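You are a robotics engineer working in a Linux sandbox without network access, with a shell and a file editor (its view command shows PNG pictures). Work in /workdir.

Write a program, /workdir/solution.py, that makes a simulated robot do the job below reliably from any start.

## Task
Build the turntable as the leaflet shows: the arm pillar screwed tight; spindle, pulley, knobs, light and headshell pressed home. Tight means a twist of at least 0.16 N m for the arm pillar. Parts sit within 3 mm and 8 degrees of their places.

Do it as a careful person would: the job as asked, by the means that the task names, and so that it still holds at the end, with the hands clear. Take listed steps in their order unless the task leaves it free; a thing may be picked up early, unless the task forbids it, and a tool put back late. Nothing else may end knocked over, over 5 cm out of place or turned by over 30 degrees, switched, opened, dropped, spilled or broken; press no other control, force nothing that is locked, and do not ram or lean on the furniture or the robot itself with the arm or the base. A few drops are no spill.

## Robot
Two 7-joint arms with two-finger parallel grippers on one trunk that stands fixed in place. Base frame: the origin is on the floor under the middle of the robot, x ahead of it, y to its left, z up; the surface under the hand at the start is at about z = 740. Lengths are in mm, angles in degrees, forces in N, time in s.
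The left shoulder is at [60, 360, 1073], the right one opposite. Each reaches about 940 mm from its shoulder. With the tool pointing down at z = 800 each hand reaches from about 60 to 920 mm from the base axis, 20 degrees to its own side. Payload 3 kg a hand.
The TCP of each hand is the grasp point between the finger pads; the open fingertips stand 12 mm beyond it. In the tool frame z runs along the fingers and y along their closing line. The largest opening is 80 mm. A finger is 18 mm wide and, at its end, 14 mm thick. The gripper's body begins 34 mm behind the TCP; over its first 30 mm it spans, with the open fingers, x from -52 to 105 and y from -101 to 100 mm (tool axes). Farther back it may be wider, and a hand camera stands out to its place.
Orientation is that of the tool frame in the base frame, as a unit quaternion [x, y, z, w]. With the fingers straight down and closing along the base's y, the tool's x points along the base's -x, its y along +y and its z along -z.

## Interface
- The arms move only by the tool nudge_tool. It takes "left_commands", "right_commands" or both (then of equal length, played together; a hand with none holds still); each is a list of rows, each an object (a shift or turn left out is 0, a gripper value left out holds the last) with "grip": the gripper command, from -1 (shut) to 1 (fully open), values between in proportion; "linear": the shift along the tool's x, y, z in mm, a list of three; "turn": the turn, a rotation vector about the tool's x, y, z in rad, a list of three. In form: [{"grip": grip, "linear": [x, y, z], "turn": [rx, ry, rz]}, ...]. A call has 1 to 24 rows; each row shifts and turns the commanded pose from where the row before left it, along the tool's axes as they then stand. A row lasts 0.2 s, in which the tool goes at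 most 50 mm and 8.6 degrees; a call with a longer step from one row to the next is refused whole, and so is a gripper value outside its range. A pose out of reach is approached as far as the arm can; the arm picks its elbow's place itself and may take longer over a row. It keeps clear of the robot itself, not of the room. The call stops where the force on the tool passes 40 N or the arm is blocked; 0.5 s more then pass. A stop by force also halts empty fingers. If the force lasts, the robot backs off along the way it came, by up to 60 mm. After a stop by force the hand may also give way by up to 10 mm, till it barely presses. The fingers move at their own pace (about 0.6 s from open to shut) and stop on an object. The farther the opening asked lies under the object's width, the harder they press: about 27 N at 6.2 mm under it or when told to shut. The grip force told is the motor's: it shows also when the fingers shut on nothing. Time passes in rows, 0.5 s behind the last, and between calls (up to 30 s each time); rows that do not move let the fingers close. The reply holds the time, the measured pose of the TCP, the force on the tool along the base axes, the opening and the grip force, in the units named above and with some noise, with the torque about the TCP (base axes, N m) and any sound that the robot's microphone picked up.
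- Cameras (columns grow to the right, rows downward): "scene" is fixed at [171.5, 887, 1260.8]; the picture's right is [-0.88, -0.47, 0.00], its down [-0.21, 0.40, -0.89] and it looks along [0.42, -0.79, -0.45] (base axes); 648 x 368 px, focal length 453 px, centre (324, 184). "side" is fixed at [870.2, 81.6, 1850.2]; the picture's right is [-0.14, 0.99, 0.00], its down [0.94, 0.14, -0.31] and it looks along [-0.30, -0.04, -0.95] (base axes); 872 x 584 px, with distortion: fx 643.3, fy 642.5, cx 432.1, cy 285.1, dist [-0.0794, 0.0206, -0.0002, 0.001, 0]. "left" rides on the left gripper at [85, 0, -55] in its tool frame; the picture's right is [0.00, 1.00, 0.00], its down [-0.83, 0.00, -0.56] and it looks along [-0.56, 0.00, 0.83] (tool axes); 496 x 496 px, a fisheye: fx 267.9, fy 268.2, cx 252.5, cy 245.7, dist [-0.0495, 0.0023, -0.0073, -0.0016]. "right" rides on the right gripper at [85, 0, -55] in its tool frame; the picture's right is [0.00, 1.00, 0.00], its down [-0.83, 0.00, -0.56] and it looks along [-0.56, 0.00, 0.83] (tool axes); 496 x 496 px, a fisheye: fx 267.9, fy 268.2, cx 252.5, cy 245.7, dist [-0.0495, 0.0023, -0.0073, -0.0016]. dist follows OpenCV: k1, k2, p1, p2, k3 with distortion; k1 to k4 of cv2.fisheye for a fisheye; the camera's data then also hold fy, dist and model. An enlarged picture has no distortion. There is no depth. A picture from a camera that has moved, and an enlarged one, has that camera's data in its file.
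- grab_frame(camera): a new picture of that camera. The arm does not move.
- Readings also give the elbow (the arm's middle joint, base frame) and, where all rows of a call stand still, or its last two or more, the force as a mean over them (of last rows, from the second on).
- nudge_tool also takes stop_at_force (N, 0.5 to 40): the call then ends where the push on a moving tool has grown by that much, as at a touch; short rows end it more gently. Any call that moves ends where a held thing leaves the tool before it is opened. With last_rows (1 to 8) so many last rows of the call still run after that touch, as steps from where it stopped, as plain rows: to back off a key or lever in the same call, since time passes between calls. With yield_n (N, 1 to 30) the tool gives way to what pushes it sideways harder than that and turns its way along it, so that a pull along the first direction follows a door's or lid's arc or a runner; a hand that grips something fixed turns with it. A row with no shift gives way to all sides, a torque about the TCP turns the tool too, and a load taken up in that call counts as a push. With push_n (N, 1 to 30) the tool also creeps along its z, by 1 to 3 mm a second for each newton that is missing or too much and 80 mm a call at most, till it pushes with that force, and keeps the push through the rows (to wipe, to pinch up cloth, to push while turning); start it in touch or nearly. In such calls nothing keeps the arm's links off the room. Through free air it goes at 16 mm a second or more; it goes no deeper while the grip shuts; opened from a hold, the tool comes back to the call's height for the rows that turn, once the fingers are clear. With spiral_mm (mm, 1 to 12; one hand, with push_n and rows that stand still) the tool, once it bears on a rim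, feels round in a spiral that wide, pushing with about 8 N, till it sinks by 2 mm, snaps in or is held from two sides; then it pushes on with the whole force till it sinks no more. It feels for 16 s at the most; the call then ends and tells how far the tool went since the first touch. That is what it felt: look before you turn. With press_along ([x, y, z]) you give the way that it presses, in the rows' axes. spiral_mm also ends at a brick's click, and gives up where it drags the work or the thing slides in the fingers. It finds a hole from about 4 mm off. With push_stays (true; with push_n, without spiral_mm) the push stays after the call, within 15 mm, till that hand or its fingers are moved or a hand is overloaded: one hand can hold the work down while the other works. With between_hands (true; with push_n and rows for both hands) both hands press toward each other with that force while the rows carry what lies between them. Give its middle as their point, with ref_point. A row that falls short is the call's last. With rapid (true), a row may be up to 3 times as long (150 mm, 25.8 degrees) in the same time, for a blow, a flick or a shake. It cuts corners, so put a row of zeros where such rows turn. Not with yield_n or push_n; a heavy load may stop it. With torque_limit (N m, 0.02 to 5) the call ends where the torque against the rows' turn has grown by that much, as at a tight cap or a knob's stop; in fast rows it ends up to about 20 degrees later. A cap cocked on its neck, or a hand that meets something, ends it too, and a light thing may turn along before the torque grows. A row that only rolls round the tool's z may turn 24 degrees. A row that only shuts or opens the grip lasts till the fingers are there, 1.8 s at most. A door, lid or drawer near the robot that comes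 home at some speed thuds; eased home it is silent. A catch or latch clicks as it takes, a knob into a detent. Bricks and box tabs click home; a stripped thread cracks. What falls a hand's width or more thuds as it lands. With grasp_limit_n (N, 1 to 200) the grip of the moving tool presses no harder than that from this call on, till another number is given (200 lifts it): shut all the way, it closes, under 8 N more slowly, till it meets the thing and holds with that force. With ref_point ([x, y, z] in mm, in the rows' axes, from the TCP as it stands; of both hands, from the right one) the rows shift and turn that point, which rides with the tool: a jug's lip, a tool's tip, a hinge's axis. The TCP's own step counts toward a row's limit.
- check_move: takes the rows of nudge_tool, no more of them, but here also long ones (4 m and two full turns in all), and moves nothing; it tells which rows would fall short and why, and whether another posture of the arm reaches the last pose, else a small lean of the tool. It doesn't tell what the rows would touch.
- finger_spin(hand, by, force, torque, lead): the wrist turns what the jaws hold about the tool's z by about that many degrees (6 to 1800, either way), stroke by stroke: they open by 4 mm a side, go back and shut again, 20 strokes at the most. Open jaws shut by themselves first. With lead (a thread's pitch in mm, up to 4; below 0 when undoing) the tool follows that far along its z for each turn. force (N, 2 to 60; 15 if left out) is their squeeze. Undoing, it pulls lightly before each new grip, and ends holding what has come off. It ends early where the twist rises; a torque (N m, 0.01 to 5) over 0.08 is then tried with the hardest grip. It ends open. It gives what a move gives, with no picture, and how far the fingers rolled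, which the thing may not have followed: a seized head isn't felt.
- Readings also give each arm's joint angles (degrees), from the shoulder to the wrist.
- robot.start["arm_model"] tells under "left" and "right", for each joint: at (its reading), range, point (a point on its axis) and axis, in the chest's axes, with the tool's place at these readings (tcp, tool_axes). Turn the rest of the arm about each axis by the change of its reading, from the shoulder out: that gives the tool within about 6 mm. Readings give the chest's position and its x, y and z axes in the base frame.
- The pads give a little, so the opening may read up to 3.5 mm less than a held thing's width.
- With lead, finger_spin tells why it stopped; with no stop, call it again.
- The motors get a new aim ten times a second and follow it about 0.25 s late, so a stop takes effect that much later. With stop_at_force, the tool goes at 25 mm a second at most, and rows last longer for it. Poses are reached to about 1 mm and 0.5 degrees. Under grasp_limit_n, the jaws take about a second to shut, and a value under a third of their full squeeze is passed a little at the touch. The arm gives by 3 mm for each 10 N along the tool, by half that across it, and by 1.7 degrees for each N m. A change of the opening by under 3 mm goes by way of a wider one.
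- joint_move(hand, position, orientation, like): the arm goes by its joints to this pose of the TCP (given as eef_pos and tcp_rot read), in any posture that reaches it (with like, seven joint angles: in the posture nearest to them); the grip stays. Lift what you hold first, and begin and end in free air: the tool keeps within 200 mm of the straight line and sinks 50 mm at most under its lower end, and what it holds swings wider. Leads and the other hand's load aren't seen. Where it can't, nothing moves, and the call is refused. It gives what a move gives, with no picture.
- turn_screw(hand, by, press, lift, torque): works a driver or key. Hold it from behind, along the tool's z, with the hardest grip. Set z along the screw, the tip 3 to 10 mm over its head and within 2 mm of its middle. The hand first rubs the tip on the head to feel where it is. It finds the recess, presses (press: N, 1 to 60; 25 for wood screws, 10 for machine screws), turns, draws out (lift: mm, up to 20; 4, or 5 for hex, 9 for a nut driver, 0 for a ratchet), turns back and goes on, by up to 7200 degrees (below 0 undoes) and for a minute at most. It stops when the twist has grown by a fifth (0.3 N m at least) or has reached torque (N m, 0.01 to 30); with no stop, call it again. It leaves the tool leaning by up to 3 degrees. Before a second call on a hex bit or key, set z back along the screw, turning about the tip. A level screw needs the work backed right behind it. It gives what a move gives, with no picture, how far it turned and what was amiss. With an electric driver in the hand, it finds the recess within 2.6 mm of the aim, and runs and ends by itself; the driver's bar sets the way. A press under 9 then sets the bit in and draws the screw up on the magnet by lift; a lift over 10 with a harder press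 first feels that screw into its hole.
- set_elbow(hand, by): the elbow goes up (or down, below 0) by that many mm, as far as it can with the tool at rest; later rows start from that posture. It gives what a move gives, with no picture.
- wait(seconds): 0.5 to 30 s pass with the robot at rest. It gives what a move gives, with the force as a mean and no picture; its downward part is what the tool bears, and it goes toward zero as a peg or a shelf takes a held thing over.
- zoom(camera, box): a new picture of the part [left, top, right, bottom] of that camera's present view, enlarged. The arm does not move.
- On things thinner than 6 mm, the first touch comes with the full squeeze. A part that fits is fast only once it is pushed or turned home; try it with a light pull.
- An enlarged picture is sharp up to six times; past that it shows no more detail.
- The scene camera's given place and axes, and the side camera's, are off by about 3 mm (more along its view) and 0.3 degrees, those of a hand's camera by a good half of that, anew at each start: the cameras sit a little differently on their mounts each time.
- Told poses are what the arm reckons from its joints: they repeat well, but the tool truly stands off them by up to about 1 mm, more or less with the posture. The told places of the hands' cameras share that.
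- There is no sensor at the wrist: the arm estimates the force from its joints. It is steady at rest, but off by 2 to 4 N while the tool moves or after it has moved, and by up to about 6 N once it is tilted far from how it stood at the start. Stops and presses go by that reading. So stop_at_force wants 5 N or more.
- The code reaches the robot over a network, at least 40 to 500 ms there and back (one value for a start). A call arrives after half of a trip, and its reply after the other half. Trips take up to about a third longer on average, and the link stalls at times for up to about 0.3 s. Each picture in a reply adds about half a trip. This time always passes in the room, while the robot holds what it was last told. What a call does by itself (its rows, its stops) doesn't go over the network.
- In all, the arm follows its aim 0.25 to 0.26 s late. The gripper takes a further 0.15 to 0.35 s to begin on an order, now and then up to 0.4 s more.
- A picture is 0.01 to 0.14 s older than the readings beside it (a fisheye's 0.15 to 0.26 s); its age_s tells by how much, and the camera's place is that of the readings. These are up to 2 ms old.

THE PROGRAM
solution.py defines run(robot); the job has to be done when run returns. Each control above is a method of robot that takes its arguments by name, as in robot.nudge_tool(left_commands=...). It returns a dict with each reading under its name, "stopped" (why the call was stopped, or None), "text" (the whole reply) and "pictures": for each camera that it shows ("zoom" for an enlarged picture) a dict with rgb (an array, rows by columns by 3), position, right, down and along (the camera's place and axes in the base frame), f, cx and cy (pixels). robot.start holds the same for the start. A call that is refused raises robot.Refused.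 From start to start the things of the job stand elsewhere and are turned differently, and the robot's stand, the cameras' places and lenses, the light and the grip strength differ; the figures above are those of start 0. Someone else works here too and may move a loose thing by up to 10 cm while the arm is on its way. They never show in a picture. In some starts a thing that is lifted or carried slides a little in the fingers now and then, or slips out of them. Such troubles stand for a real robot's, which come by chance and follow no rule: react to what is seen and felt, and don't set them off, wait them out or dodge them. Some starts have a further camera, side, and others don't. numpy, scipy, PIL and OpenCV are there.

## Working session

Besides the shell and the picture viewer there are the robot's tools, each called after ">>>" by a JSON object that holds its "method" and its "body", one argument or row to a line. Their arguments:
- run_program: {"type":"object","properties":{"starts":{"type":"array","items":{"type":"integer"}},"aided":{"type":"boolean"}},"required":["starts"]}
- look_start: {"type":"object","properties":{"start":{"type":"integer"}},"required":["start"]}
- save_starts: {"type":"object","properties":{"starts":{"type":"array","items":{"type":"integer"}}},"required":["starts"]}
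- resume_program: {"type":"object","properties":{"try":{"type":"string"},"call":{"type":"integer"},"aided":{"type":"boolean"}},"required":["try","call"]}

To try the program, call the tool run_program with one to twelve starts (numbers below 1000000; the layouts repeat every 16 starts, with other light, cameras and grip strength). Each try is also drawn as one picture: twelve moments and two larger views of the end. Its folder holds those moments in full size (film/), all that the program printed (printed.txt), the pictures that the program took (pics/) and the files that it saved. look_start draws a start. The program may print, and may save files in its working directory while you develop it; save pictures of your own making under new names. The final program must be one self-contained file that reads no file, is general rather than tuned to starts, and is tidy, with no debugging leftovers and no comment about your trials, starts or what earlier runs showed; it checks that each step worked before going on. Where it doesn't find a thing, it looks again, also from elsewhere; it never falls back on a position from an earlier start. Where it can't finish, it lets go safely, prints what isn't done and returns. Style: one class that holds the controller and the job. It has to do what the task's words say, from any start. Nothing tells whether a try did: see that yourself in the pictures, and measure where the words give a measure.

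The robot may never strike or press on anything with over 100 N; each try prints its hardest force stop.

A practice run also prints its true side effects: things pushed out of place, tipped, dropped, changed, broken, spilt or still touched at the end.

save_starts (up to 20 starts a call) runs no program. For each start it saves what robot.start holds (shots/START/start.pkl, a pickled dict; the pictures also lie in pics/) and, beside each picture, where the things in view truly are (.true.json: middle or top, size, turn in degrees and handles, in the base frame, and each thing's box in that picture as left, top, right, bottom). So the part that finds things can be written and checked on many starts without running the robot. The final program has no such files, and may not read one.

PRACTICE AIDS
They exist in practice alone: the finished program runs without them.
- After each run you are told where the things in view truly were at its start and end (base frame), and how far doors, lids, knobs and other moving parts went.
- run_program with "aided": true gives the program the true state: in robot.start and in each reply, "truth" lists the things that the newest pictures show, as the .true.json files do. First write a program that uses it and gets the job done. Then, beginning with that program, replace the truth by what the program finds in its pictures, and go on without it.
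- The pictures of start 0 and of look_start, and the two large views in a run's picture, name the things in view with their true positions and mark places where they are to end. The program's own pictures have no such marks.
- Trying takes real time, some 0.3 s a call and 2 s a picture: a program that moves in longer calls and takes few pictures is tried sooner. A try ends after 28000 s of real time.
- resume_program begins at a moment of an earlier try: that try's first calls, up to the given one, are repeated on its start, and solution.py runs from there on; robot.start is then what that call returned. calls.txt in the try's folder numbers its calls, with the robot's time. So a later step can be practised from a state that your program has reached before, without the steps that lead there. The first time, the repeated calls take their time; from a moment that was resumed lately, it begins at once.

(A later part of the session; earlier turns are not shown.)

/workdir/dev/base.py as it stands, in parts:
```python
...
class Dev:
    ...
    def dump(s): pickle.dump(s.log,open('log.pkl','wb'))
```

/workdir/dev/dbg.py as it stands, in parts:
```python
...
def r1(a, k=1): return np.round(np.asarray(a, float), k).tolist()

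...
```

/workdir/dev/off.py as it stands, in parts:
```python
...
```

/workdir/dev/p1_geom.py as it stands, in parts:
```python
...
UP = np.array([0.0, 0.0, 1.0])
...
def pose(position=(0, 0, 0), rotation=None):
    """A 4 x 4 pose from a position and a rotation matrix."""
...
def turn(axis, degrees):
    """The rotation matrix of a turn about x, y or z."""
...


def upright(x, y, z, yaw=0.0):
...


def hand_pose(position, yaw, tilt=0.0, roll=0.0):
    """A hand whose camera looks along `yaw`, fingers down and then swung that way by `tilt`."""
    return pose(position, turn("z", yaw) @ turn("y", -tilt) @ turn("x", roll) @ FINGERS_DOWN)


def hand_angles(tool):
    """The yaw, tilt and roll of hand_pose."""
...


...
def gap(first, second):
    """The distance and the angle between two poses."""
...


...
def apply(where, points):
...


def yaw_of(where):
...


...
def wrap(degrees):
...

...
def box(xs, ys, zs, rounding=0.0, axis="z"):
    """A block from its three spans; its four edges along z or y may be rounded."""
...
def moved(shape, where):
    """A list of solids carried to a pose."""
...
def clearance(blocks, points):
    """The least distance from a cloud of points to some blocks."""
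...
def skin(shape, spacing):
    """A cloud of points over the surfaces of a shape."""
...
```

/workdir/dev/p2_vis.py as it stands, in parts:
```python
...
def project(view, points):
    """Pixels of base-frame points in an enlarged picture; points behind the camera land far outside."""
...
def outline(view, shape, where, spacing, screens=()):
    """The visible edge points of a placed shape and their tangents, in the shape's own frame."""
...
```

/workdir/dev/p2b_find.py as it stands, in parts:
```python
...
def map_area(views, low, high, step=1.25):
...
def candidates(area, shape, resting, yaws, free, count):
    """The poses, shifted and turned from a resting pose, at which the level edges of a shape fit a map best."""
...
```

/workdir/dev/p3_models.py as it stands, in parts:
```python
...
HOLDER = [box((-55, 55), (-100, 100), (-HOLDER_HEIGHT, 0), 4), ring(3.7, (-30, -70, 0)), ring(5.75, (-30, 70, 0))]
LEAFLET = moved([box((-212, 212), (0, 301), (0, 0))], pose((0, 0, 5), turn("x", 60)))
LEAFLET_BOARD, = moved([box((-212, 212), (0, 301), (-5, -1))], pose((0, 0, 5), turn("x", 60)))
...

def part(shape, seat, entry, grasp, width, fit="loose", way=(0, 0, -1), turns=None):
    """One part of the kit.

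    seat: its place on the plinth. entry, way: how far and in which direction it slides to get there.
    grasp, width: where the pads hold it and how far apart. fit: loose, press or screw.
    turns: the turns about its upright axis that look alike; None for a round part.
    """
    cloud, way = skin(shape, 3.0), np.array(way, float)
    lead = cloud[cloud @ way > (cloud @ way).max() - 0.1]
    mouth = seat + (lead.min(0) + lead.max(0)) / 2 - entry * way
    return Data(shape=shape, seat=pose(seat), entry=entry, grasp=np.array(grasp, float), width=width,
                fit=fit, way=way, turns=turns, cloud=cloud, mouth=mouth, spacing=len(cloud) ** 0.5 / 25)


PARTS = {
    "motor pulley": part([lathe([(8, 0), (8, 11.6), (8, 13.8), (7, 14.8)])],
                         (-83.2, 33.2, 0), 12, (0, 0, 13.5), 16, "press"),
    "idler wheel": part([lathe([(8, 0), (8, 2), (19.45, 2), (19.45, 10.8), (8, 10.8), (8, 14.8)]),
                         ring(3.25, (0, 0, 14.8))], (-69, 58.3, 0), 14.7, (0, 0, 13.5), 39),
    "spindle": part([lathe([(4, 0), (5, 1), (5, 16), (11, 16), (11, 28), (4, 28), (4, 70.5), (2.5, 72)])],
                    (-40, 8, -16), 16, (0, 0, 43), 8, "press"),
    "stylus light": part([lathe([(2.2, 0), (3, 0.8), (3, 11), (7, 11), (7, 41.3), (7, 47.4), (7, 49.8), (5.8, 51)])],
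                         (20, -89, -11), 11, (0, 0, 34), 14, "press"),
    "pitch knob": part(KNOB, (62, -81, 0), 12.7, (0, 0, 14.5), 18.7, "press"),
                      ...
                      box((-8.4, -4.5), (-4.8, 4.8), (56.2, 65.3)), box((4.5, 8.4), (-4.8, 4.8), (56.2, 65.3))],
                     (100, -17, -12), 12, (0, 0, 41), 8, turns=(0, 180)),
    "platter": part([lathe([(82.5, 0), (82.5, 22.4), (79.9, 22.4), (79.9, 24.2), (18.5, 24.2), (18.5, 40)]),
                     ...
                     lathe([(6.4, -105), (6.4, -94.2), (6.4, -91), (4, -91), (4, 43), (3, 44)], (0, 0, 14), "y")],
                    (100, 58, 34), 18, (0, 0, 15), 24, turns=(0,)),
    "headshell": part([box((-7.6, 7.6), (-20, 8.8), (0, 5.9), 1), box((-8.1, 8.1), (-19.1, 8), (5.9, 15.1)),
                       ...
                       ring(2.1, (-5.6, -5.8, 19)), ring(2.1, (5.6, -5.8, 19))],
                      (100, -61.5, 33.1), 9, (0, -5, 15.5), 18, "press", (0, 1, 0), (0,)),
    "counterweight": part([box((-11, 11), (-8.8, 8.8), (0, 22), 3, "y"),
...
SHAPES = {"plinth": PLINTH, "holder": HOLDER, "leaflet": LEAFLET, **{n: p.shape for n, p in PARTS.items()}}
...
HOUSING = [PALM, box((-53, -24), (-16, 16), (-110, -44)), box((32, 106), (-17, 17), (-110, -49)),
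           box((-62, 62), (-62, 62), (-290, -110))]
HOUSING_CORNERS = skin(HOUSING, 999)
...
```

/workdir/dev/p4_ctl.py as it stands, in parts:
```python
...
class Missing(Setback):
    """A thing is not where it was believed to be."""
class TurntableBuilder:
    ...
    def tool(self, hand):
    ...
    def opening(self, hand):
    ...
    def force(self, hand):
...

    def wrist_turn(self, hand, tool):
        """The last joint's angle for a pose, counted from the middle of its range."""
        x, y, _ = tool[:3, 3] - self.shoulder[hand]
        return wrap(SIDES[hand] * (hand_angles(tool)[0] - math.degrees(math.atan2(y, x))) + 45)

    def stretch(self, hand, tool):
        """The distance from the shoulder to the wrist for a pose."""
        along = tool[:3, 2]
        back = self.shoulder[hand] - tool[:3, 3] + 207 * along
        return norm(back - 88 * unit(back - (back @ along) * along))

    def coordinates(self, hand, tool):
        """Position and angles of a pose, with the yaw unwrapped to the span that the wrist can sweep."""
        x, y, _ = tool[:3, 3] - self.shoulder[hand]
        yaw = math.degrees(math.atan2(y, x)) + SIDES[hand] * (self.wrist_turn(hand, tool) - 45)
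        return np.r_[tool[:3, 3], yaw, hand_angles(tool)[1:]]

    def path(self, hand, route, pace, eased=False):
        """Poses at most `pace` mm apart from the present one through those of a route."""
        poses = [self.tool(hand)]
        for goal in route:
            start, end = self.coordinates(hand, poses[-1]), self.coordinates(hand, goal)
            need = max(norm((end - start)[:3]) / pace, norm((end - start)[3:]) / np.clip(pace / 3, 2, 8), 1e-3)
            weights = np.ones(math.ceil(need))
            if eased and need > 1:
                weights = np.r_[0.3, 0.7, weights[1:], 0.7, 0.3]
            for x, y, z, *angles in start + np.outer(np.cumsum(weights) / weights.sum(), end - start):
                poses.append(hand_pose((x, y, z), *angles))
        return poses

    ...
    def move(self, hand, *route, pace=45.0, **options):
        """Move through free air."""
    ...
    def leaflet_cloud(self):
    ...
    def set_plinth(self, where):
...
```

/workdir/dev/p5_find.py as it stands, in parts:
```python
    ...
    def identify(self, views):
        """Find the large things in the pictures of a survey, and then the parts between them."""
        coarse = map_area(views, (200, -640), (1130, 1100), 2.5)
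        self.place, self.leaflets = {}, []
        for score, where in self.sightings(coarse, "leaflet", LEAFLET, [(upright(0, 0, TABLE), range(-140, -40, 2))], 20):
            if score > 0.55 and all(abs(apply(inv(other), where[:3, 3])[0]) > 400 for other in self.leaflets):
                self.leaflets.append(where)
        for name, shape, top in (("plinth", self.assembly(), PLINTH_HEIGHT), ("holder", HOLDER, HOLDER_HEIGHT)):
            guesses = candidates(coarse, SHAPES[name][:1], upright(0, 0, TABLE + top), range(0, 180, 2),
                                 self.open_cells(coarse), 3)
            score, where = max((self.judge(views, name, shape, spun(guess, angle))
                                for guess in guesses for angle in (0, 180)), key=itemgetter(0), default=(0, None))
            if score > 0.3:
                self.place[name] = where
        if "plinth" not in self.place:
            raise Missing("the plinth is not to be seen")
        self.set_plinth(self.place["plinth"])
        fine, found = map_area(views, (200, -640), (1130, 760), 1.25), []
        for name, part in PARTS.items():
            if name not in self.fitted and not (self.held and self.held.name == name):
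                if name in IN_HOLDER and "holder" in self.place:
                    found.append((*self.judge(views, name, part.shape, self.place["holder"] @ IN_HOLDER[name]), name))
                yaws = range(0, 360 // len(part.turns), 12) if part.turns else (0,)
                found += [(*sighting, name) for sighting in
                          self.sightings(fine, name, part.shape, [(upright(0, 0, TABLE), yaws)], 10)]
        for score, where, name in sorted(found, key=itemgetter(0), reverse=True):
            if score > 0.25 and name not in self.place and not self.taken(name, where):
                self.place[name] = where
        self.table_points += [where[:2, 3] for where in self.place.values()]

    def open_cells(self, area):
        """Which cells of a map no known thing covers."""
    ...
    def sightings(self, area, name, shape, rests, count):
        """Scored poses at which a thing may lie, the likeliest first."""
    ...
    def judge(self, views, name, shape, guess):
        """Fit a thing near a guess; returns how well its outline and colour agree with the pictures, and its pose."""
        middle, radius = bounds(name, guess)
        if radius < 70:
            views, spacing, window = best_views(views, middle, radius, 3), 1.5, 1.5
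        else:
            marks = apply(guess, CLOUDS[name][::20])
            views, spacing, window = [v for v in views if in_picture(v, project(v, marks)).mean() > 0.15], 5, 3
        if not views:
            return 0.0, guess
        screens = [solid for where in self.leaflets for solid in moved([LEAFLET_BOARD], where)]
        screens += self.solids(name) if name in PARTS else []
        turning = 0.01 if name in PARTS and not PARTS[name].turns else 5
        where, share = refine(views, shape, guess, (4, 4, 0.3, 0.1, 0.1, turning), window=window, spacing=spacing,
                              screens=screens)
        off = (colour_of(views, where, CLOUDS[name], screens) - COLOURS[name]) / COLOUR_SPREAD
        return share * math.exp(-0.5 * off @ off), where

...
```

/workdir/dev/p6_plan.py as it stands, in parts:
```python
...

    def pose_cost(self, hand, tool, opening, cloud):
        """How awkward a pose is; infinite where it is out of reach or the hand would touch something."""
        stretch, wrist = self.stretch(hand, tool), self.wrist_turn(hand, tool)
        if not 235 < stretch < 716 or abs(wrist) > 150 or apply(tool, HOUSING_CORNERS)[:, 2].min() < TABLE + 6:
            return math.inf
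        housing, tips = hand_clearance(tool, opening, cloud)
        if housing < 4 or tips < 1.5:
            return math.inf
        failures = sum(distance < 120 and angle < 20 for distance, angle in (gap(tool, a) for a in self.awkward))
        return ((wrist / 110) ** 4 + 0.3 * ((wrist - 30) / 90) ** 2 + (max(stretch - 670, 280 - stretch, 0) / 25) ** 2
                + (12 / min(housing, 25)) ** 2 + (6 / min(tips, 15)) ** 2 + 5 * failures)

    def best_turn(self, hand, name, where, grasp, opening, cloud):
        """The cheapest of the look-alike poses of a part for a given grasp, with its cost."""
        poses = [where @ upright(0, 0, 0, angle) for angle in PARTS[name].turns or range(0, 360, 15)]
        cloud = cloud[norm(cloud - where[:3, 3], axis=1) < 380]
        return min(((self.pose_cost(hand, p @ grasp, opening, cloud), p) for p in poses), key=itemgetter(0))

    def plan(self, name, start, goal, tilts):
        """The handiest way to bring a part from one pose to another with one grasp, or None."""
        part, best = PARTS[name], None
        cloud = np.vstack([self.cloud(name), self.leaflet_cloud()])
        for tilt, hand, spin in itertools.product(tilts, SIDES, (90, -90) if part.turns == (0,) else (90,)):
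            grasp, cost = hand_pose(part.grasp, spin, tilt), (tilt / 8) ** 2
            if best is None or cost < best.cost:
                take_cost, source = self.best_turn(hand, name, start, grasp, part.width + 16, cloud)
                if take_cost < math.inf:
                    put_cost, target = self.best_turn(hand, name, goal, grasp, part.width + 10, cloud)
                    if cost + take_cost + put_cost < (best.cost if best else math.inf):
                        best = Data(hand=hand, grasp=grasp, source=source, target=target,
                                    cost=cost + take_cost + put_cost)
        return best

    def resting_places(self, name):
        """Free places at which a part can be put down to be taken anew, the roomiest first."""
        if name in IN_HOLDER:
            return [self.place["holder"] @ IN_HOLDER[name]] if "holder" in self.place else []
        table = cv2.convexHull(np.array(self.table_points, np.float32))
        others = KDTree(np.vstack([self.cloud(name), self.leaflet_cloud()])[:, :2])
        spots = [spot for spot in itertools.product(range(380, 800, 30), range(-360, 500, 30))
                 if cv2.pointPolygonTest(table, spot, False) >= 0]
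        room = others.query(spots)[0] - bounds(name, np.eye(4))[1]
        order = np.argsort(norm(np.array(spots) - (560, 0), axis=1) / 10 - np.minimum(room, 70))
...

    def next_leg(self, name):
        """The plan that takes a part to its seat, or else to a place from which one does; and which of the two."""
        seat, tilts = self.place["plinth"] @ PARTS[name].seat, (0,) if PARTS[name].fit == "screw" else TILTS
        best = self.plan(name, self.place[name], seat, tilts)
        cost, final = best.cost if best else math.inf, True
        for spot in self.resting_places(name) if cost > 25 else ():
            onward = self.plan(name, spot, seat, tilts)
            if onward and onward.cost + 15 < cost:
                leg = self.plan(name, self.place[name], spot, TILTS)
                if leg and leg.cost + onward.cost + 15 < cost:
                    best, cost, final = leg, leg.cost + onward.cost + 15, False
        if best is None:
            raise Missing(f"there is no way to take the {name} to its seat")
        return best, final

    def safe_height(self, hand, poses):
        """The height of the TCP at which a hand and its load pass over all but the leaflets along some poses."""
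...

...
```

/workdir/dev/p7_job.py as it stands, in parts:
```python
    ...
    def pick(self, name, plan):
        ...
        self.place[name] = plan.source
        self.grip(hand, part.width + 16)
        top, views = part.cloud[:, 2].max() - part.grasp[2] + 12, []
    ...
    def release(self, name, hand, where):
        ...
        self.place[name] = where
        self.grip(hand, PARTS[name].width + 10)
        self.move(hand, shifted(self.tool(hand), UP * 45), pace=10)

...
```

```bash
sub('dev/p3_models.py','''
# ---------------------------------------------------------------- the hand (tool frame, mm)

TABLE = 740.0
SIDES = {"left": 1, "right": -1}
''','''

def bounds(name, where):
    """The middle of a thing at a pose and the radius of a ball round it."""
    low, high = CLOUDS[name].min(0), CLOUDS[name].max(0)
    return apply(where, (low + high) / 2), norm(high - low) / 2


# ---------------------------------------------------------------- the hands (mm, tool frame)

TABLE, OVERHEAD = 740.0, 1035.0
STIFFNESS = 2.5
SIDES, OTHER = {"left": 1, "right": -1}, {"left": "right", "right": "left"}
TILTS = (0, 10, -10, 20, -20, 30, -30, 40, -40, 50, -50)
SURVEY = {"left": np.array([(380, 400), (380, 130), (630, 130), (880, 130), (880, 400), (880, 700), (630, 400)]),
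          "right": np.array([(380, -360), (380, -130), (630, -130), (880, -130), (880, -360), (630, -360)])}
''')
s=open('dev/p3_models.py').read()
s=s.replace('\n\nHOUSING_CORNERS = skin(HOUSING, 999)\n','''

def hand_clearance(tool, opening, cloud):
    """The least distances from a cloud of points to the housing and to the fingers of a hand."""
    local = apply(inv(tool), cloud)
    local = local[(np.abs(local[:, :2]) < 130).all(1) & (local[:, 2] < 30)]
    by_fingers = (np.abs(local[:, :2]) < (30, 90)).all(1) & (local[:, 2] < 10.5)
    return clearance(HOUSING, local), clearance(fingers(opening), local[by_fingers])
''').replace('(-290, -110))]\n','(-290, -110))]\nHOUSING_CORNERS = skin(HOUSING, 999)\n')
open('dev/p3_models.py','w').write(s)
EOF
cat > build.sh <<'EOF'
#!/bin/bash
cd /workdir; cat dev/p0_head.py dev/p1_geom.py dev/p2_vis.py dev/p2b_find.py dev/p3_models.py dev/p4_ctl.py dev/p5_find.py dev/p6_plan.py dev/p7_job.py "$@" > solution.py; python3 -c "
import solution"
EOF
rm dev/p5_job.py; ./build.sh dev/p8_run.py && cat > dev/off.py <<'EOF'
import pickle,glob,time,sys,os
for f in ('p0_head','p1_geom','p2_vis','p2b_find','p3_models'): exec(open(f'/workdir/dev/{f}.py').read())
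exec(''.join(open(f'/workdir/dev/{f}.py').read() for f in('p4_ctl','p5_find','p6_plan','p7_job')))
exec(open('/workdir/dev/dbg.py').read())
def fake(s=0,cls=TurntableBuilder): return cls(Data(start=pickle.load(open(f'/workdir/shots/{s}/start.pkl','rb')),Refused=KeyError))
def load(run,s,name='survey.pkl'):
    vs,truth=pickle.load(open(glob.glob(f'/workdir/runs/{run:03d}_start{s}/**/{name}',recursive=True)[0],'rb'))
    vs=[Data(**v) for v in vs]
    for v in vs: v.screens=moved(fingers(80)+[PALM],v.tool); v.tensor=None
    return vs,truth
def tile(ims,cols,size,out):
    o=[]
    for i in ims:
        k=size/max(i.shape[:2]); i=cv2.resize(i,None,fx=k,fy=k,interpolation=cv2.INTER_AREA if k<1 else cv2.INTER_CUBIC)
        c=np.zeros((size,size,3),np.uint8); c[:i.shape[0],:i.shape[1]]=i[:size,:size]; o.append(c)
    while len(o)%cols: o.append(np.zeros_like(o[0]))
    cv2.imwrite(out,np.vstack([np.hstack(o[i:i+cols]) for i in range(0,len(o),cols)])[...,::-1])
EOF
cat > dev/o1.py <<'EOF'
exec(open('/workdir/dev/off.py').read())
for s in map(int,sys.argv[2:]):
    vs,t=load(int(sys.argv[1]),s); b=fake(); t0=time.time(); b.identify(vs)
    print(s,f"{time.time()-t0:.0f}s",[(r1(w[:2,3],0),round(yaw_of(w))) for w in b.leaflets],[(n,r1(norm(b.place[n][:3,3]-t[n][:3,3])),round(gap(b.place[n],t[n])[1])) if n in b.place else n+' MISSING' for n in t if n!='leaflet' and (n not in b.place or max(gap(b.place[n],t[n]))>3)])
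EOF
python3 dev/o1.py 14 0 2 4 & python3 dev/o1.py 14 6 9 12; wait
```

```text
6 61s [([813.0, 60.0], -90), ([814.0, 822.0], -90), ([1026.0, -373.0], -90)] [('arm rest', 1.9, 4), ('counterweight', 1.4, 179)]
9 58s [([809.0, 71.0], -92), ([1029.0, -360.0], -90)] [('counterweight', 1.2, 179)]
12 57s [([1029.0, 430.0], -90), ([1026.0, -402.0], -90)] [('counterweight', 2.1, 180), ('stylus light', 1037.4, 0)]
0 60s [([812.0, 53.0], -88), ([812.0, 822.0], -90), ([1027.0, -377.0], -90)] [('arm rest', 2.0, 6), ('counterweight', 1.4, 180)]
2 57s [([1026.0, 440.0], -90), ([1029.0, -341.0], -90)] [('arm rest', 1.8, 4), ('counterweight', 0.7, 177), ('spindle', 3.1, 0)]
4 58s [([912.0, 181.0], -90)] [('counterweight', 1.6, 180)]
```

```bash
cd /workdir && cat > dev/ed.py <<'EOF'
def sub(f,a,b,n=1):
    f='/workdir/dev/'+f+'.py'; s=open(f).read(); assert a in s,(f,a); open(f,'w').write(s.replace(a,b,n))
def between(f,a,b,new):
    f='/workdir/dev/'+f+'.py'; s=open(f).read(); i=s.index(a); j=s.index(b,i) if b else len(s); open(f,'w').write(s[:i]+new+s[j:])
EOF
python3 - <<'EOF'
exec(open('/workdir/dev/ed.py').read())
between('p3_models','LEAFLET = ','KNOB = ','''LEAFLET_SLOPE = pose((0, 0, 5), turn("x", 60))
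LEAFLET = moved([box((-212, 212), (0, 301), (0, 0))], LEAFLET_SLOPE)
LEAFLET_SIDES = moved([box((x, x), (0, 301), (0, 0)) for x in (-212, 212)], LEAFLET_SLOPE)
LEAFLET_BOARD = moved([box((-212, 212), (0, 301), (-5, -1))], LEAFLET_SLOPE)
''')
sub('p5_find','moved([LEAFLET_BOARD], where)','moved(LEAFLET_BOARD, where)')
between('p5_find','        for score, where in self.sightings(coarse, "leaflet"','        for name, shape, top','''        guesses = candidates(coarse, LEAFLET, upright(0, 0, TABLE), range(-140, -40, 2), self.open_cells(coarse), 30)
        for score, where in sorted((self.judge(views, "leaflet", LEAFLET_SIDES, guess) for guess in guesses),
                                   key=itemgetter(0), reverse=True):
            if score > 0.45 and all(abs(apply(inv(other), where[:3, 3])[0]) > 400 for other in self.leaflets):
                self.leaflets.append(where)
''')
EOF
cat > dev/o2.py <<'EOF'
exec(open('/workdir/dev/off.py').read())
for s in map(int,sys.argv[2:]):
    vs,t=load(int(sys.argv[1]),s); b=fake(); t0=time.time(); coarse = map_area(vs, (200, -640), (1130, 1100), 2.5)
    g=candidates(coarse, LEAFLET, upright(0, 0, TABLE), range(-140, -40, 2), b.open_cells(coarse), 30)
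    r=sorted(((*b.judge(vs,'leaflet',LEAFLET_SIDES,x),i) for i,x in enumerate(g)),key=itemgetter(0),reverse=True)
    print(s,f"{time.time()-t0:.0f}s",r1(t['leaflet'][:2,3],0),[(i,round(float(a),2),r1(w[:2,3],0),round(yaw_of(w))) for a,w,i in r[:4]])
EOF
python3 dev/o2.py 14 0 2 4 & python3 dev/o2.py 14 6 9 12; wait
```

```text
6 6s [811.0, 60.0] [(10, 0.96, [814.0, 60.0], -90), (12, 0.92, [1028.0, -373.0], -90), (13, 0.9, [814.0, 823.0], -90), (17, 0.31, [944.0, 68.0], -89)]
9 5s [806.0, 71.0] [(16, 0.95, [1030.0, -360.0], -92), (20, 0.87, [815.0, 822.0], -90), (12, 0.84, [809.0, 71.0], -92), (15, 0.28, [795.0, 83.0], -85)]
12 5s [790.0, 38.0] [(18, 0.96, [1028.0, -402.0], -88), (16, 0.87, [818.0, 822.0], -90), (13, 0.52, [789.0, 41.0], -89), (23, 0.1, [919.0, 3.0], -88)]
0 6s [808.0, 55.0] [(12, 0.95, [813.0, 53.0], -88), (14, 0.94, [1028.0, -377.0], -87), (16, 0.75, [813.0, 822.0], -90), (29, 0.08, [937.0, 11.0], -88)]
2 6s [805.0, 85.0] [(15, 0.97, [1030.0, -341.0], -92), (17, 0.82, [812.0, 823.0], -90), (12, 0.51, [812.0, 91.0], -93), (21, 0.24, [937.0, 98.0], -90)]
4 6s [908.0, 180.0] [(5, 0.92, [912.0, 181.0], -90), (6, 0.87, [1068.0, 158.0], -91), (14, 0.16, [799.0, -583.0], -91), (9, 0.09, [1064.0, 212.0], -86)]
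```

```bash
cd /workdir && python3 - <<'EOF'
exec(open('/workdir/dev/ed.py').read())
between('p3_models','LEAFLET_SIDES = ','LEAFLET_BOARD = ','')
between('p5_find','        guesses = candidates(coarse, LEAFLET','        for name, shape, top','''        rests = [(upright(0, 0, TABLE), range(-140, -40, 2))]
        for score, where in self.sightings(coarse, "leaflet", LEAFLET, rests, 30):
            beside = [apply(inv(other), where[:3, 3]) for other in self.leaflets]
            if score > 0.6 and not any(abs(x) < 400 and -60 < y < 200 for x, y, _ in beside):
                self.leaflets.append(where)
''')
EOF
python3 dev/o1.py 14 0 2 4 & python3 dev/o1.py 14 6 9 12; wait
cat > dev/dbg.py <<'EOF'


import pickle as _pickle, time as _time
TRUE = {"turntable plinth": "plinth", "turntable parts holder": "holder"}
def true_pose(t):
    n = TRUE.get(t["name"], t["name"])
    if n not in SHAPES: return None, None
    x, y, _ = t["centre"]; z = t["foot_top_z"][0]
    yaw = t["yaw"] if n not in PARTS or PARTS[n].turns else 0
    if n == "plinth": z += 44
    if n == "holder": z += 20
    w = upright(x, y, z, yaw)
    if n == "tonearm": w = w @ pose((0, 30.5, 0))
    if n == "leaflet": w = w @ pose((0, -98, 0))
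    return n, w
def r1(a, k=1): return np.round(np.asarray(a, float), k).tolist()

class Debug(TurntableBuilder):
    def __init__(s, robot):
        super().__init__(robot); s.n = 0; s.truth = {}; s.raw = {}; s.k = 0; s.take(robot.start); s.logf = open("log.txt", "w"); s.t0 = _time.time(); s.states = {}
    def log(s, *a): print(f"#{s.n}", *a, file=s.logf, flush=True)
    def take(s, r):
        for t in r.get("truth") or []:
            n, w = true_pose(t)
            if n: s.truth[n] = w; s.raw[n] = t
    def call(s, control, **a):
        r = super().call(control, **a); s.n += 1; s.take(r)
        if r.get("stopped") or r.get("heard") or control == "finger_spin": s.log(f"  {control} stopped={str(r.get('stopped'))[:170]} heard={r.get('heard')}", r.get("fingers rolled", ""), [s.opening(h) for h in SIDES])
        if "spiral_mm" in a: s.log("  SPIRAL", [v for k, v in r.items() if "first touch" in k])
        return r
    def fit(s, label, views, shape, start, spread, **o):
        w, share = super().fit(label, views, shape, start, spread, **o)
        ref = o.get("prior", start); A = o.get("axes", np.eye(3))
        rot = Rotation.from_matrix(w[:3, :3] @ ref[:3, :3].T).as_rotvec(degrees=True) @ A
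        s.k += 1; n = label.replace("held ", "").replace("seated ", "").replace(" wide", "").replace(" near", "")
        s.log(f"  f{s.k} {label}: {share:.2f} at {r1(w[:3,3])} d {r1((w[:3,3]-ref[:3,3])@A)} rot {r1(rot)}", f"err {r1(w[:3,3]-s.truth[n][:3,3])} tilt {s.raw[n]['tilt']}" if n in s.truth else "")
        v = views[-1]; im = (255 * (v.rgb / 255.) ** .7).astype(np.uint8)
        p, _ = outline(v, shape, w, o.get("spacing", 1.0) * 1.5, o.get("screens", ()))
        for u in project(v, apply(w, p)): cv2.circle(im, (int(u[0] * 8), int(u[1] * 8)), 8, (0, 255, 0), -1, cv2.LINE_AA, 3)
        cv2.putText(im, f"{s.k} {label} {share:.2f}", (4, 20), 0, .7, (255, 255, 0), 2)
        cv2.imwrite(f"f{s.k:03d}.jpg", im[..., ::-1], [cv2.IMWRITE_JPEG_QUALITY, 85])
        return w, share
    def identify(s, views):
        _pickle.dump(([{k: v for k, v in vars(v).items() if k not in ('screens', 'tensor')} for v in views], s.truth, s.fitted), open(f"survey{s.surveys}.pkl", "wb"))
        t = _time.time(); super().identify(views)
        s.log(f"SURVEY {_time.time()-t:.0f}s", [r1(w[:2, 3], 0) for w in s.leaflets], "missing", [n for n in SHAPES if n not in s.place and n != "leaflet"], "off", [(n, r1(w[:3, 3] - s.truth[n][:3, 3])) for n, w in s.place.items() if n in s.truth and gap(w, s.truth[n])[0] > 4])
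    def install(s, name):
        s.states[s.n] = _pickle.dumps({k: getattr(s, k) for k in KEEP}); _pickle.dump(s.states, open("states.pkl", "wb"))
        s.log(f"INSTALL {name} held={bool(s.held)} sim {s.state['time']:.0f} real {_time.time()-s.t0:.0f}")
        try: super().install(name)
        except Setback as e: s.log("SETBACK", e); raise
    def next_leg(s, name):
        p, final = super().next_leg(name)
        s.log(f"  plan {p.hand} cost {p.cost:.1f} final {final}", r1(hand_angles(p.source @ p.grasp), 0), r1(hand_angles(p.target @ p.grasp), 0), r1(p.source[:3, 3], 0), r1(p.target[:3, 3], 0)); return p, final
    def advance(s, hand, home, way, limit, beyond, entry=0.0):
        line, slide = [], s.slide
        def traced(*a, **k):
            r = slide(*a, **k); f = s.force(hand); line.append(((home[:3, 3] - s.tool(hand)[:3, 3]) @ way, f @ way)); return r
        s.slide = traced
        try: return super().advance(hand, home, way, limit, beyond, entry)
        finally:
            del s.slide; s.log("  advance", " ".join(f"{a:.1f}:{line[0][1]-b:.0f}" for a, b in line), "grip", s.opening(hand), s.state[hand + "_gripper_force"])
KEEP = ("camera_error", "place", "leaflets", "table_points", "surveys", "awkward", "fitted", "held", "latched", "posture", "shoulder")

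def revive(robot):
    robot.start.setdefault('pictures', {})
    for h in SIDES: robot.start['pictures'][h] = robot.grab_frame(camera=h)['pictures'][h]
    robot.start.setdefault('arm_model', {h: {'point': [0, [60, 360 * SIDES[h], 0]]} for h in SIDES})
    robot.start.update({k: v for k, v in robot.wait(seconds=0.5).items() if k != 'pictures'})

def run(robot):
    Debug(robot).run()
EOF
sed -i 's/vs,truth=pickle.load(open(glob.glob(\(.*\)),.rb.))/vs,truth=pickle.load(open(glob.glob(\1),"rb"))[:2]/' dev/off.py; sed -i "s/,'rb'))$/,'rb'))[:2]/" dev/off.py; grep -n "vs,truth=" dev/off.py; ./build.sh dev/dbg.py
```

```text
6 56s [([813.0, 60.0], -90), ([1029.0, 430.0], -90), ([814.0, 822.0], -90), ([1026.0, -373.0], -90)] [('arm rest', 1.9, 4), ('counterweight', 1.4, 179)]
9 61s [([809.0, 71.0], -92), ([814.0, 822.0], -90), ([1029.0, -360.0], -90)] [('counterweight', 1.2, 179)]
12 59s [([1029.0, 430.0], -90), ([814.0, 821.0], -90), ([792.0, 42.0], -88), ([1026.0, -402.0], -90)] [('counterweight', 2.1, 180)]
0 57s [([812.0, 53.0], -88), ([812.0, 822.0], -90), ([1027.0, -377.0], -90)] [('arm rest', 2.0, 6), ('counterweight', 1.4, 180)]
2 62s [([1026.0, 440.0], -90), ([812.0, 822.0], -90), ([1029.0, -341.0], -90), ([809.0, 90.0], -93)] [('arm rest', 1.8, 4), ('counterweight', 0.7, 177), ('spindle', 3.1, 0)]
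4 61s [([912.0, 181.0], -90)] [('counterweight', 1.6, 180)]
7:    vs,truth=pickle.load(open(glob.glob(f'/workdir/runs/{run:03d}_start{s}/**/{name}',recursive=True)[0],'rb'))[:2]
```

```bash
cd /workdir && cat > dev/o3.py <<'EOF'
exec(open('/workdir/dev/off.py').read())
T=pickle.load(open('/workdir/truth16.pkl','rb'))
LEAF={0:(812,53,-88),2:(809,90,-93),4:(912,181,-90)}
def layout(s):
    b=fake(s)
    for t in T[s].values():
        n,w=true_pose(t)
        if n=='leaflet': b.leaflets=[w]
        elif n: b.place[n]=w
    if s in LEAF: x,y,a=LEAF[s]; b.leaflets=[upright(x,y,740,a)]
    b.table_points=[w[:2,3] for w in b.place.values()]
    return b
if __name__=='__main__':
  for s in map(int,sys.argv[1:]):
    b=layout(s); out=[]; t0=time.time()
    for n in PARTS:
        if n not in b.place: out.append(n+' n/a'); continue
        for leg in range(3):
            try: p,final=b.next_leg(n)
            except Setback as e: out.append(n+' NONE'); break
            tilt=hand_angles(p.grasp)[1]
            if p.cost>8 or not final or abs(tilt)>1: out.append(f"{n} {p.hand[0]} c{p.cost:.0f} t{tilt:.0f}"+('' if final else f' relay {r1(p.target[:2,3],0)}'))
            b.place[n]=p.target
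            if final: break
        b.fitted.append(n); b.set_plinth(b.place['plinth'])
    print(s,f"{time.time()-t0:.0f}s",len(b.leaflets),'; '.join(out),flush=True)
EOF
python3 dev/o3.py 0 1 2 3 4 5 6 7 > /tmp/a.txt 2>&1 & python3 dev/o3.py 8 9 10 11 12 13 14 15 > /tmp/b.txt 2>&1; wait; cat /tmp/a.txt /tmp/b.txt
```

```text
0 5s 1 record weight NONE; counterweight NONE
1 1s 0 idler wheel l c4 t10; stylus light r c3 t10; pitch knob l c9 t20
2 1s 1 record weight r c3 t10
3 1s 1 
4 1s 1 spindle NONE; stylus light l c4 t10; volume knob l c4 t10; headshell l c3 t10
5 2s 0 idler wheel l c12 t20; arm pillar r c1 t-0 relay [380.0, -180.0]; tonearm l c4 t-10; counterweight l c14 t10
6 7s 1 volume knob NONE; headshell r c1 t-0 relay [470.0, -210.0]
7 4s 1 motor pulley l c12 t20; idler wheel l c6 t10; counterweight NONE
8 1s 1 headshell l c8 t10
9 2s 1 record weight NONE
10 1s 1 spindle r c3 t10
11 1s 1 motor pulley l c3 t-10; spindle r c4 t10; arm rest NONE
12 3s 1 spindle r c19 t30; arm pillar r c12 t-10 relay [620.0, 240.0]; record weight r c10 t20; tonearm l c4 t-10; counterweight r c12 t20
13 1s 0 idler wheel l c3 t10; spindle r c18 t30; volume knob l c22 t-30
14 1s 1 volume knob l c3 t-10
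15 1s 0 record weight r c4 t10
```

```bash
cd /workdir && cat > dev/o4.py <<'EOF'
__name__='x'; exec(open('/workdir/dev/o3.py').read())
def why(s,name):
    b=layout(s); b.fitted=list(PARTS)[:list(PARTS).index(name)]; b.set_plinth(b.place['plinth']); part=PARTS[name]
    cloud=np.vstack([b.cloud(name),b.leaflet_cloud()])
    print(s,name,r1(b.place[name][:3,3],0),round(yaw_of(b.place[name])),'leaf',[r1(w[:2,3],0) for w in b.leaflets],'plinth',r1(b.place['plinth'][:2,3],0),round(yaw_of(b.place['plinth'])))
    for tag,where,op in(('src',b.place[name],16),('dst',b.place['plinth']@part.seat,10)):
        R=[]
        for hand,tilt,spin,a in itertools.product(SIDES,range(-60,61,10),(90,-90) if part.turns==(0,) else (90,),part.turns or range(0,360,10)):
            tool=where@upright(0,0,0,a)@hand_pose(part.grasp,spin,tilt)
            st,wr=b.stretch(hand,tool),b.wrist_turn(hand,tool); h,t=hand_clearance(tool,part.width+op,cloud); low=apply(tool,HOUSING_CORNERS)[:,2].min()-TABLE
            v=max(st-716,0)+max(abs(wr)-150,0)+3*max(4-h,0)+3*max(1.5-t,0)+3*max(6-low,0)
            R.append((round(v,1),abs(tilt),hand[0],tilt,round(hand_angles(tool)[0]),f"st{st:.0f} wr{wr:.0f} h{min(h,99):.0f} t{min(t,99):.0f} low{low:.0f}"))
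        R.sort(); ok=sorted({(r[2],r[3]) for r in R if r[0]==0})
        print('  ',tag,' '.join(f'{h}{t}' for h,t in ok) if ok else R[:3])
for s,n in((0,'record weight'),(0,'counterweight'),(4,'spindle'),(6,'volume knob'),(7,'counterweight'),(9,'record weight'),(11,'arm rest')): why(s,n)
EOF
python3 dev/o4.py
```

```text
0 record weight [902.0, -217.0, 740.0] 0 leaf [[812.0, 53.0]] plinth [535.0, 93.0] -46
   src r30
   dst l-60 l-50 l-40 l-30 l-20 l-10 l0 l10 l20 l30 l40 l50 r-60 r-50 r-40 r-30 r-20 r-10 r0 r10 r20 r30 r40 r50
0 counterweight [653.0, -279.0, 740.0] -81 leaf [[812.0, 53.0]] plinth [535.0, 93.0] -46
   src [(np.float64(4.5), 0, 'r', 0, -171, 'st522 wr-136 h28 t0 low48'), (np.float64(4.5), 0, 'r', 0, 9, 'st522 wr44 h28 t0 low48'), (np.float64(4.5), 10, 'r', -10, -171, 'st493 wr-136 h23 t0 low43')]
   dst l-50 l-40 l-30 l-20 l-10 l0 l10 l20 l30 l40 l50 r-30 r-20 r-10 r0 r10 r20
4 spindle [921.0, -85.0, 740.0] 0 leaf [[912.0, 181.0]] plinth [580.0, 200.0] 156
   src [(np.float64(8.4), 50, 'r', -50, -170, 'st724 wr-127 h19 t99 low31'), (np.float64(8.4), 50, 'r', -50, -160, 'st724 wr-137 h21 t99 low31'), (np.float64(8.5), 50, 'r', -50, -150, 'st725 wr-147 h21 t99 low31')]
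   dst l-50 l-40 l-30 l-20 l-10 l0 l10 l20 l30 l40 r-50 r-40 r-30 r-20 r-10 r0 r10 r20 r30 r40
6 volume knob [907.0, 315.0, 740.0] 0 leaf [[811.0, 60.0]] plinth [561.0, 80.0] 171
   src [(np.float64(12.0), 20, 'l', 20, -20, 'st714 wr28 h0 t2 low24'), (np.float64(13.8), 20, 'l', 20, -30, 'st718 wr18 h0 t4 low24'), (np.float64(14.0), 20, 'l', -20, 160, 'st714 wr-152 h0 t2 low38')]
   dst l-60 l-50 l-40 l-30 l-20 l-10 l0 l10 l20 l30 l40 l50 r-40 r-30 r-20 r-10 r10 r20 r30 r40
7 counterweight [654.0, -272.0, 740.0] -89 leaf [[781.0, 71.0]] plinth [655.0, 53.0] -90
   src [(np.float64(4.5), 0, 'r', 0, -179, 'st525 wr-128 h28 t0 low48'), (np.float64(4.5), 0, 'r', 0, 1, 'st525 wr52 h28 t0 low48'), (np.float64(4.5), 10, 'r', -10, -179, 'st496 wr-128 h23 t0 low43')]
   dst l-30 l-20 l-10 l0 l10 l20 r-30 r-20 r-10 r0 r10 r20
9 record weight [932.0, -210.0, 740.0] 0 leaf [[806.0, 71.0]] plinth [655.0, 87.0] -82
   src [(np.float64(12.0), 50, 'r', -50, -170, 'st714 wr-135 h0 t17 low7'), (np.float64(12.0), 50, 'r', -50, -160, 'st714 wr-145 h0 t20 low7'), (np.float64(12.0), 50, 'r', -50, 170, 'st714 wr-115 h0 t10 low7')]
   dst l-60 l-50 l-40 l-30 l-20 l-10 l0 l10 l20 l30 l40 l50 r-60 r-50 r-40 r-30 r-20 r-10 r0 r10 r20 r30 r40 r50
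11 arm rest [646.0, -122.0, 748.0] -93 leaf [[797.0, -8.0]] plinth [586.0, 69.0] -88
   src [(np.float64(2.5), 40, 'r', 40, 177, 'st689 wr-110 h3 t19 low18'), (np.float64(8.3), 60, 'l', -60, 177, 'st591 wr-99 h1 t13 low25'), (np.float64(8.3), 60, 'r', -60, 177, 'st468 wr-110 h1 t13 low25')]
   dst l-50 l-40 l-30 l-20 l-10 l0 l10 l20 l30 l40 r-50 r-40 r-30 r-20 r-10 r0 r10 r20 r30 r40
```

```bash
cd /workdir && python3 - <<'EOF'
exec(open('/workdir/dev/ed.py').read())
between('p4_ctl','    def wrist_turn','    def path','''    def wrist_turn(self, hand, tool):
        """The last joint's angle for a pose, counted from the middle of its range."""
        x, y, _ = (self.shoulder[hand] - tool[:3, 3]) @ tool[:3, :3]
        return wrap(SIDES[hand] * math.degrees(math.atan2(y, x)) + 45)

    def stretch(self, hand, tool):
        """The distance from the shoulder to the wrist for a pose."""
        x, y, z = (self.shoulder[hand] - tool[:3, 3]) @ tool[:3, :3]
        return math.hypot(math.hypot(x, y) - 88, z + 207)

    def coordinates(self, hand, tool):
        """Position and angles of a pose, with the yaw unwrapped to the span that the wrist can sweep."""
        x, y, _ = tool[:3, 3] - self.shoulder[hand]
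        about = math.degrees(math.atan2(y, x)) + SIDES[hand] * (self.wrist_turn(hand, tool) - 45)
        yaw, tilt, roll = hand_angles(tool)
        return np.r_[tool[:3, 3], about + wrap(yaw - about), tilt, roll]

''')
between('p3_models','def part(','PARTS = ','''def part(shape, seat, entry, grasp, width, fit="loose", way=(0, 0, -1), turns=None, spins=(90,), rises=(0,), span=0):
    """One part of the kit.

    seat: its place on the plinth. entry, way: how far and in which direction it slides to get there.
    grasp, width: where the pads hold it and how far apart. fit: loose, press or screw.
    turns: the turns about its upright axis that look alike; None for a round part.
    spins, rises: from which sides and how much higher it can be held. span: its width above the grasp, if greater.
    """
    cloud, way = skin(shape, 3.0), np.array(way, float)
    lead = cloud[cloud @ way > (cloud @ way).max() - 0.1]
    return Data(shape=shape, seat=pose(seat), entry=entry, way=way, grasp=np.array(grasp, float), width=width,
                fit=fit, turns=turns, spins=spins, rises=rises, opening=max(width, span) + 10, cloud=cloud,
                mouth=seat + (lead.min(0) + lead.max(0)) / 2 - entry * way, spacing=len(cloud) ** 0.5 / 25)


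''')
sub('p3_models','(0, 0, 43), 8, "press")','(0, 0, 43), 8, "press", rises=(0, 8, 16))')
sub('p3_models','(0, 0, 34), 14, "press")','(0, 0, 34), 14, "press", rises=(0, 10))')
sub('p3_models','8, turns=(0, 180))','8, turns=(0, 180), spins=(90, 0), span=17)')
sub('p3_models','24, turns=(0,))','24, turns=(0,), spins=(90, -90))')
sub('p3_models','(0, 1, 0), (0,))','(0, 1, 0), (0,), (90, -90))')
sub('p3_models','TILTS = (0, 10, -10, 20, -20, 30, -30, 40, -40, 50, -50)\n','')
open('/workdir/dev/p3_models.py','a').write('''

def grasps(part, steepest):
    """Poses of the hand in a part's frame, with the cost of each, the plainest first."""
    found = []
    for tilt, spin, rise, short in itertools.product(range(-steepest, steepest + 1, 5), part.spins, part.rises, (0, 5)):
        dip = (12 - short) * math.cos(math.radians(tilt)) + 9 * math.sin(math.radians(abs(tilt))) - 12
        grasp = hand_pose(part.grasp + UP * (rise + max(dip, 0)), spin, tilt) @ pose((0, 0, -short))
        if (abs(tilt) >= 30 or not short) and clearance(HOUSING, apply(inv(grasp), part.cloud)) > 1.5:
            found.append(Data(pose=grasp, cost=(tilt / 10) ** 2 + abs(tilt) / 5 + rise / 4 + short))
    return sorted(found, key=lambda grasp: grasp.cost)
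''')
between('p6_plan','    def pose_cost','    def resting_places','''    def pose_cost(self, hand, tool, opening, cloud):
        """How awkward a pose is; infinite where it is out of reach or the hand would touch something."""
        stretch, wrist = self.stretch(hand, tool), self.wrist_turn(hand, tool)
        if not 235 < stretch < 716 or abs(wrist) > 158 or apply(tool, HOUSING_CORNERS)[:, 2].min() < TABLE + 5:
            return math.inf
        housing, tips = hand_clearance(tool, opening, cloud)
        if housing < 3.5 or tips < 1.0:
            return math.inf
        failures = sum(distance < 120 and angle < 20 for distance, angle in (gap(tool, a) for a in self.awkward))
        return ((wrist / 110) ** 4 + 0.3 * ((wrist - 30) / 90) ** 2 + (max(stretch - 670, 280 - stretch, 0) / 20) ** 2
                + (14 / min(housing, 25)) ** 2 + (4 / min(tips, 15)) ** 2 + 5 * failures)

    def best_turn(self, hand, name, where, grasp, cloud):
        """The cheapest of the look-alike poses of a part for a given grasp, with its cost."""
        poses = where @ (np.array([upright(0, 0, 0, a) for a in PARTS[name].turns]) if PARTS[name].turns else ALL_ROUND)
        cloud = cloud[norm(cloud - where[:3, 3], axis=1) < 380]
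        return min(((self.pose_cost(hand, p @ grasp, PARTS[name].opening, cloud), p) for p in poses), key=itemgetter(0))

    def plan(self, name, start, goal, steepest=60):
        """The handiest way to bring a part from one pose to another with one grasp; it costs infinity if none does."""
        cloud, best = np.vstack([self.cloud(name), self.leaflet_cloud()]), Data(cost=math.inf)
        for grasp, hand in itertools.product(grasps(PARTS[name], steepest), SIDES):
            if grasp.cost < best.cost:
                take_cost, source = self.best_turn(hand, name, start, grasp.pose, cloud)
                if grasp.cost + take_cost < best.cost:
                    put_cost, target = self.best_turn(hand, name, goal, grasp.pose, cloud)
                    if grasp.cost + take_cost + put_cost < best.cost:
                        best = Data(hand=hand, grasp=grasp.pose, source=source, target=target,
                                    cost=grasp.cost + take_cost + put_cost)
        return best

''')
between('p6_plan','    def next_leg','    def safe_height','''    def next_leg(self, name):
        """The plan that takes a part to its seat, or else to a place from which one does; and which of the two."""
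        seat, steepest = self.place["plinth"] @ PARTS[name].seat, 0 if PARTS[name].fit == "screw" else 60
        best, final = self.plan(name, self.place[name], seat, steepest), True
        if best.cost > 20:
            least = best.cost - 8
            onward = [(self.plan(name, spot, seat, 0).cost, spot) for spot in self.resting_places(name)]
            for cost, spot in sorted(onward, key=itemgetter(0))[:6]:
                leg = self.plan(name, self.place[name], spot) if cost < least else best
                if leg.cost + cost < least:
                    best, least, final = leg, leg.cost + cost, False
        if best.cost == math.inf:
            raise Missing(f"there is no way to take the {name} to its seat")
        return best, final

''')
sub('p1_geom','def hand_pose','''ALL_ROUND = np.array([upright(0, 0, 0, angle) for angle in range(0, 360, 8)])


def hand_pose''')
s=open('/workdir/dev/p7_job.py').read()
s=s.replace('part.width + 16','part.opening').replace('PARTS[name].width + 10','PARTS[name].opening')
open('/workdir/dev/p7_job.py','w').write(s)
sub('dbg','    def advance','''    def move(s, hand, *route, **o):
        try: super().move(hand, *route, **o)
        finally:
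            t = s.tool(hand); d, a = gap(t, route[-1])
            print(hand, r1(t[:3, 3], 0), r1(hand_angles(t), 0), round(s.wrist_turn(hand, t)), round(s.stretch(hand, t)), r1(s.state[hand + "_joint angles"], 0), f"{d:.1f} {a:.1f}", file=open("moves.txt", "a"))
    def advance''')
sub('o3',"if p.cost>8 or","if p.cost>10 or")
sub('o3','''t{tilt:.0f}"''','''t{tilt:.0f} y{hand_angles(p.source@p.grasp)[0]:.0f} w{b.wrist_turn(p.hand,p.source@p.grasp):.0f} s{b.stretch(p.hand,p.source@p.grasp):.0f}"''')
EOF
python3 dev/o3.py 0 1 2 3 4 5 6 7 > /tmp/a.txt 2>&1 & python3 dev/o3.py 8 9 10 11 12 13 14 15 > /tmp/b.txt 2>&1; wait; cat /tmp/a.txt /tmp/b.txt; python3 -c "
import pickle; s=pickle.load(open('shots/0/start.pkl','rb')); print(s['arm_model']['left']['range'],s['arm_model']['right']['range'])"
```

```text
0 6s 1 pitch knob l c3 t-5 y18 w80 s649; record weight r c22 t30 y50 w-9 s713; counterweight r c39 t-30 y-171 w-137 s453
1 2s 0 idler wheel l c6 t10 y-6 w44 s699; stylus light r c4 t5 y26 w44 s697; pitch knob l c9 t15 y-14 w40 s703
2 2s 1 record weight r c4 t5 y10 w42 s698
3 2s 1 spindle r c2 t5 y10 w34 s682
4 3s 1 spindle r c52 t-50 y-174 w-108 s715; stylus light l c6 t10 y-54 w40 s700; volume knob l c5 t5 y-30 w24 s703; headshell l c4 t5 y-16 w77 s690
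5 7s 0 idler wheel l c15 t20 y18 w59 s714; arm pillar r c1 t-0 y26 w26 s672 relay [380.0, -180.0]; tonearm l c4 t-5 y-180 w-93 s693; counterweight l c6 t10 y-25 w68 s694
6 8s 1 volume knob l c51 t-50 y122 w141 s711; headshell r c5 t-0 y32 w18 s447 relay [380.0, -120.0]
7 5s 1 motor pulley l c9 t10 y-54 w-4 s576; idler wheel l c9 t10 y-62 w-21 s715; counterweight NONE
8 2s 1 
9 5s 1 record weight NONE; counterweight r c2 t5 y22 w33 s564
10 3s 1 spindle r c4 t10 y18 w41 s685
11 3s 1 motor pulley l c3 t-5 y2 w66 s660; idler wheel l c3 t5 y-6 w40 s685; spindle r c5 t10 y50 w-3 s691
12 7s 1 spindle r c17 t20 y50 w-5 s715; arm pillar r c12 t10 y18 w23 s399 relay [620.0, 240.0]; record weight r c14 t20 y2 w46 s714; tonearm l c5 t-5 y161 w-108 s689; counterweight r c11 t15 y-1 w51 s497
13 2s 0 idler wheel l c3 t5 y2 w39 s691; spindle r c18 t25 y-6 w67 s716; volume knob l c18 t25 y-6 w38 s716; tonearm r c4 t-5 y-5 w68 s580
14 2s 1 volume knob l c4 t-10 y2 w55 s531
15 3s 0 record weight r c6 t10 y18 w33 s695
[[-164.0, 164.0], [-99.0, 99.0], [-164.0, 164.0], [6.0, 174.0], [-164.0, 164.0], [-33.0, 179.0], [-209.0, 119.0]] [[-164.0, 164.0], [-99.0, 99.0], [-164.0, 164.0], [6.0, 174.0], [-164.0, 164.0], [-33.0, 179.0], [-209.0, 119.0]]
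```

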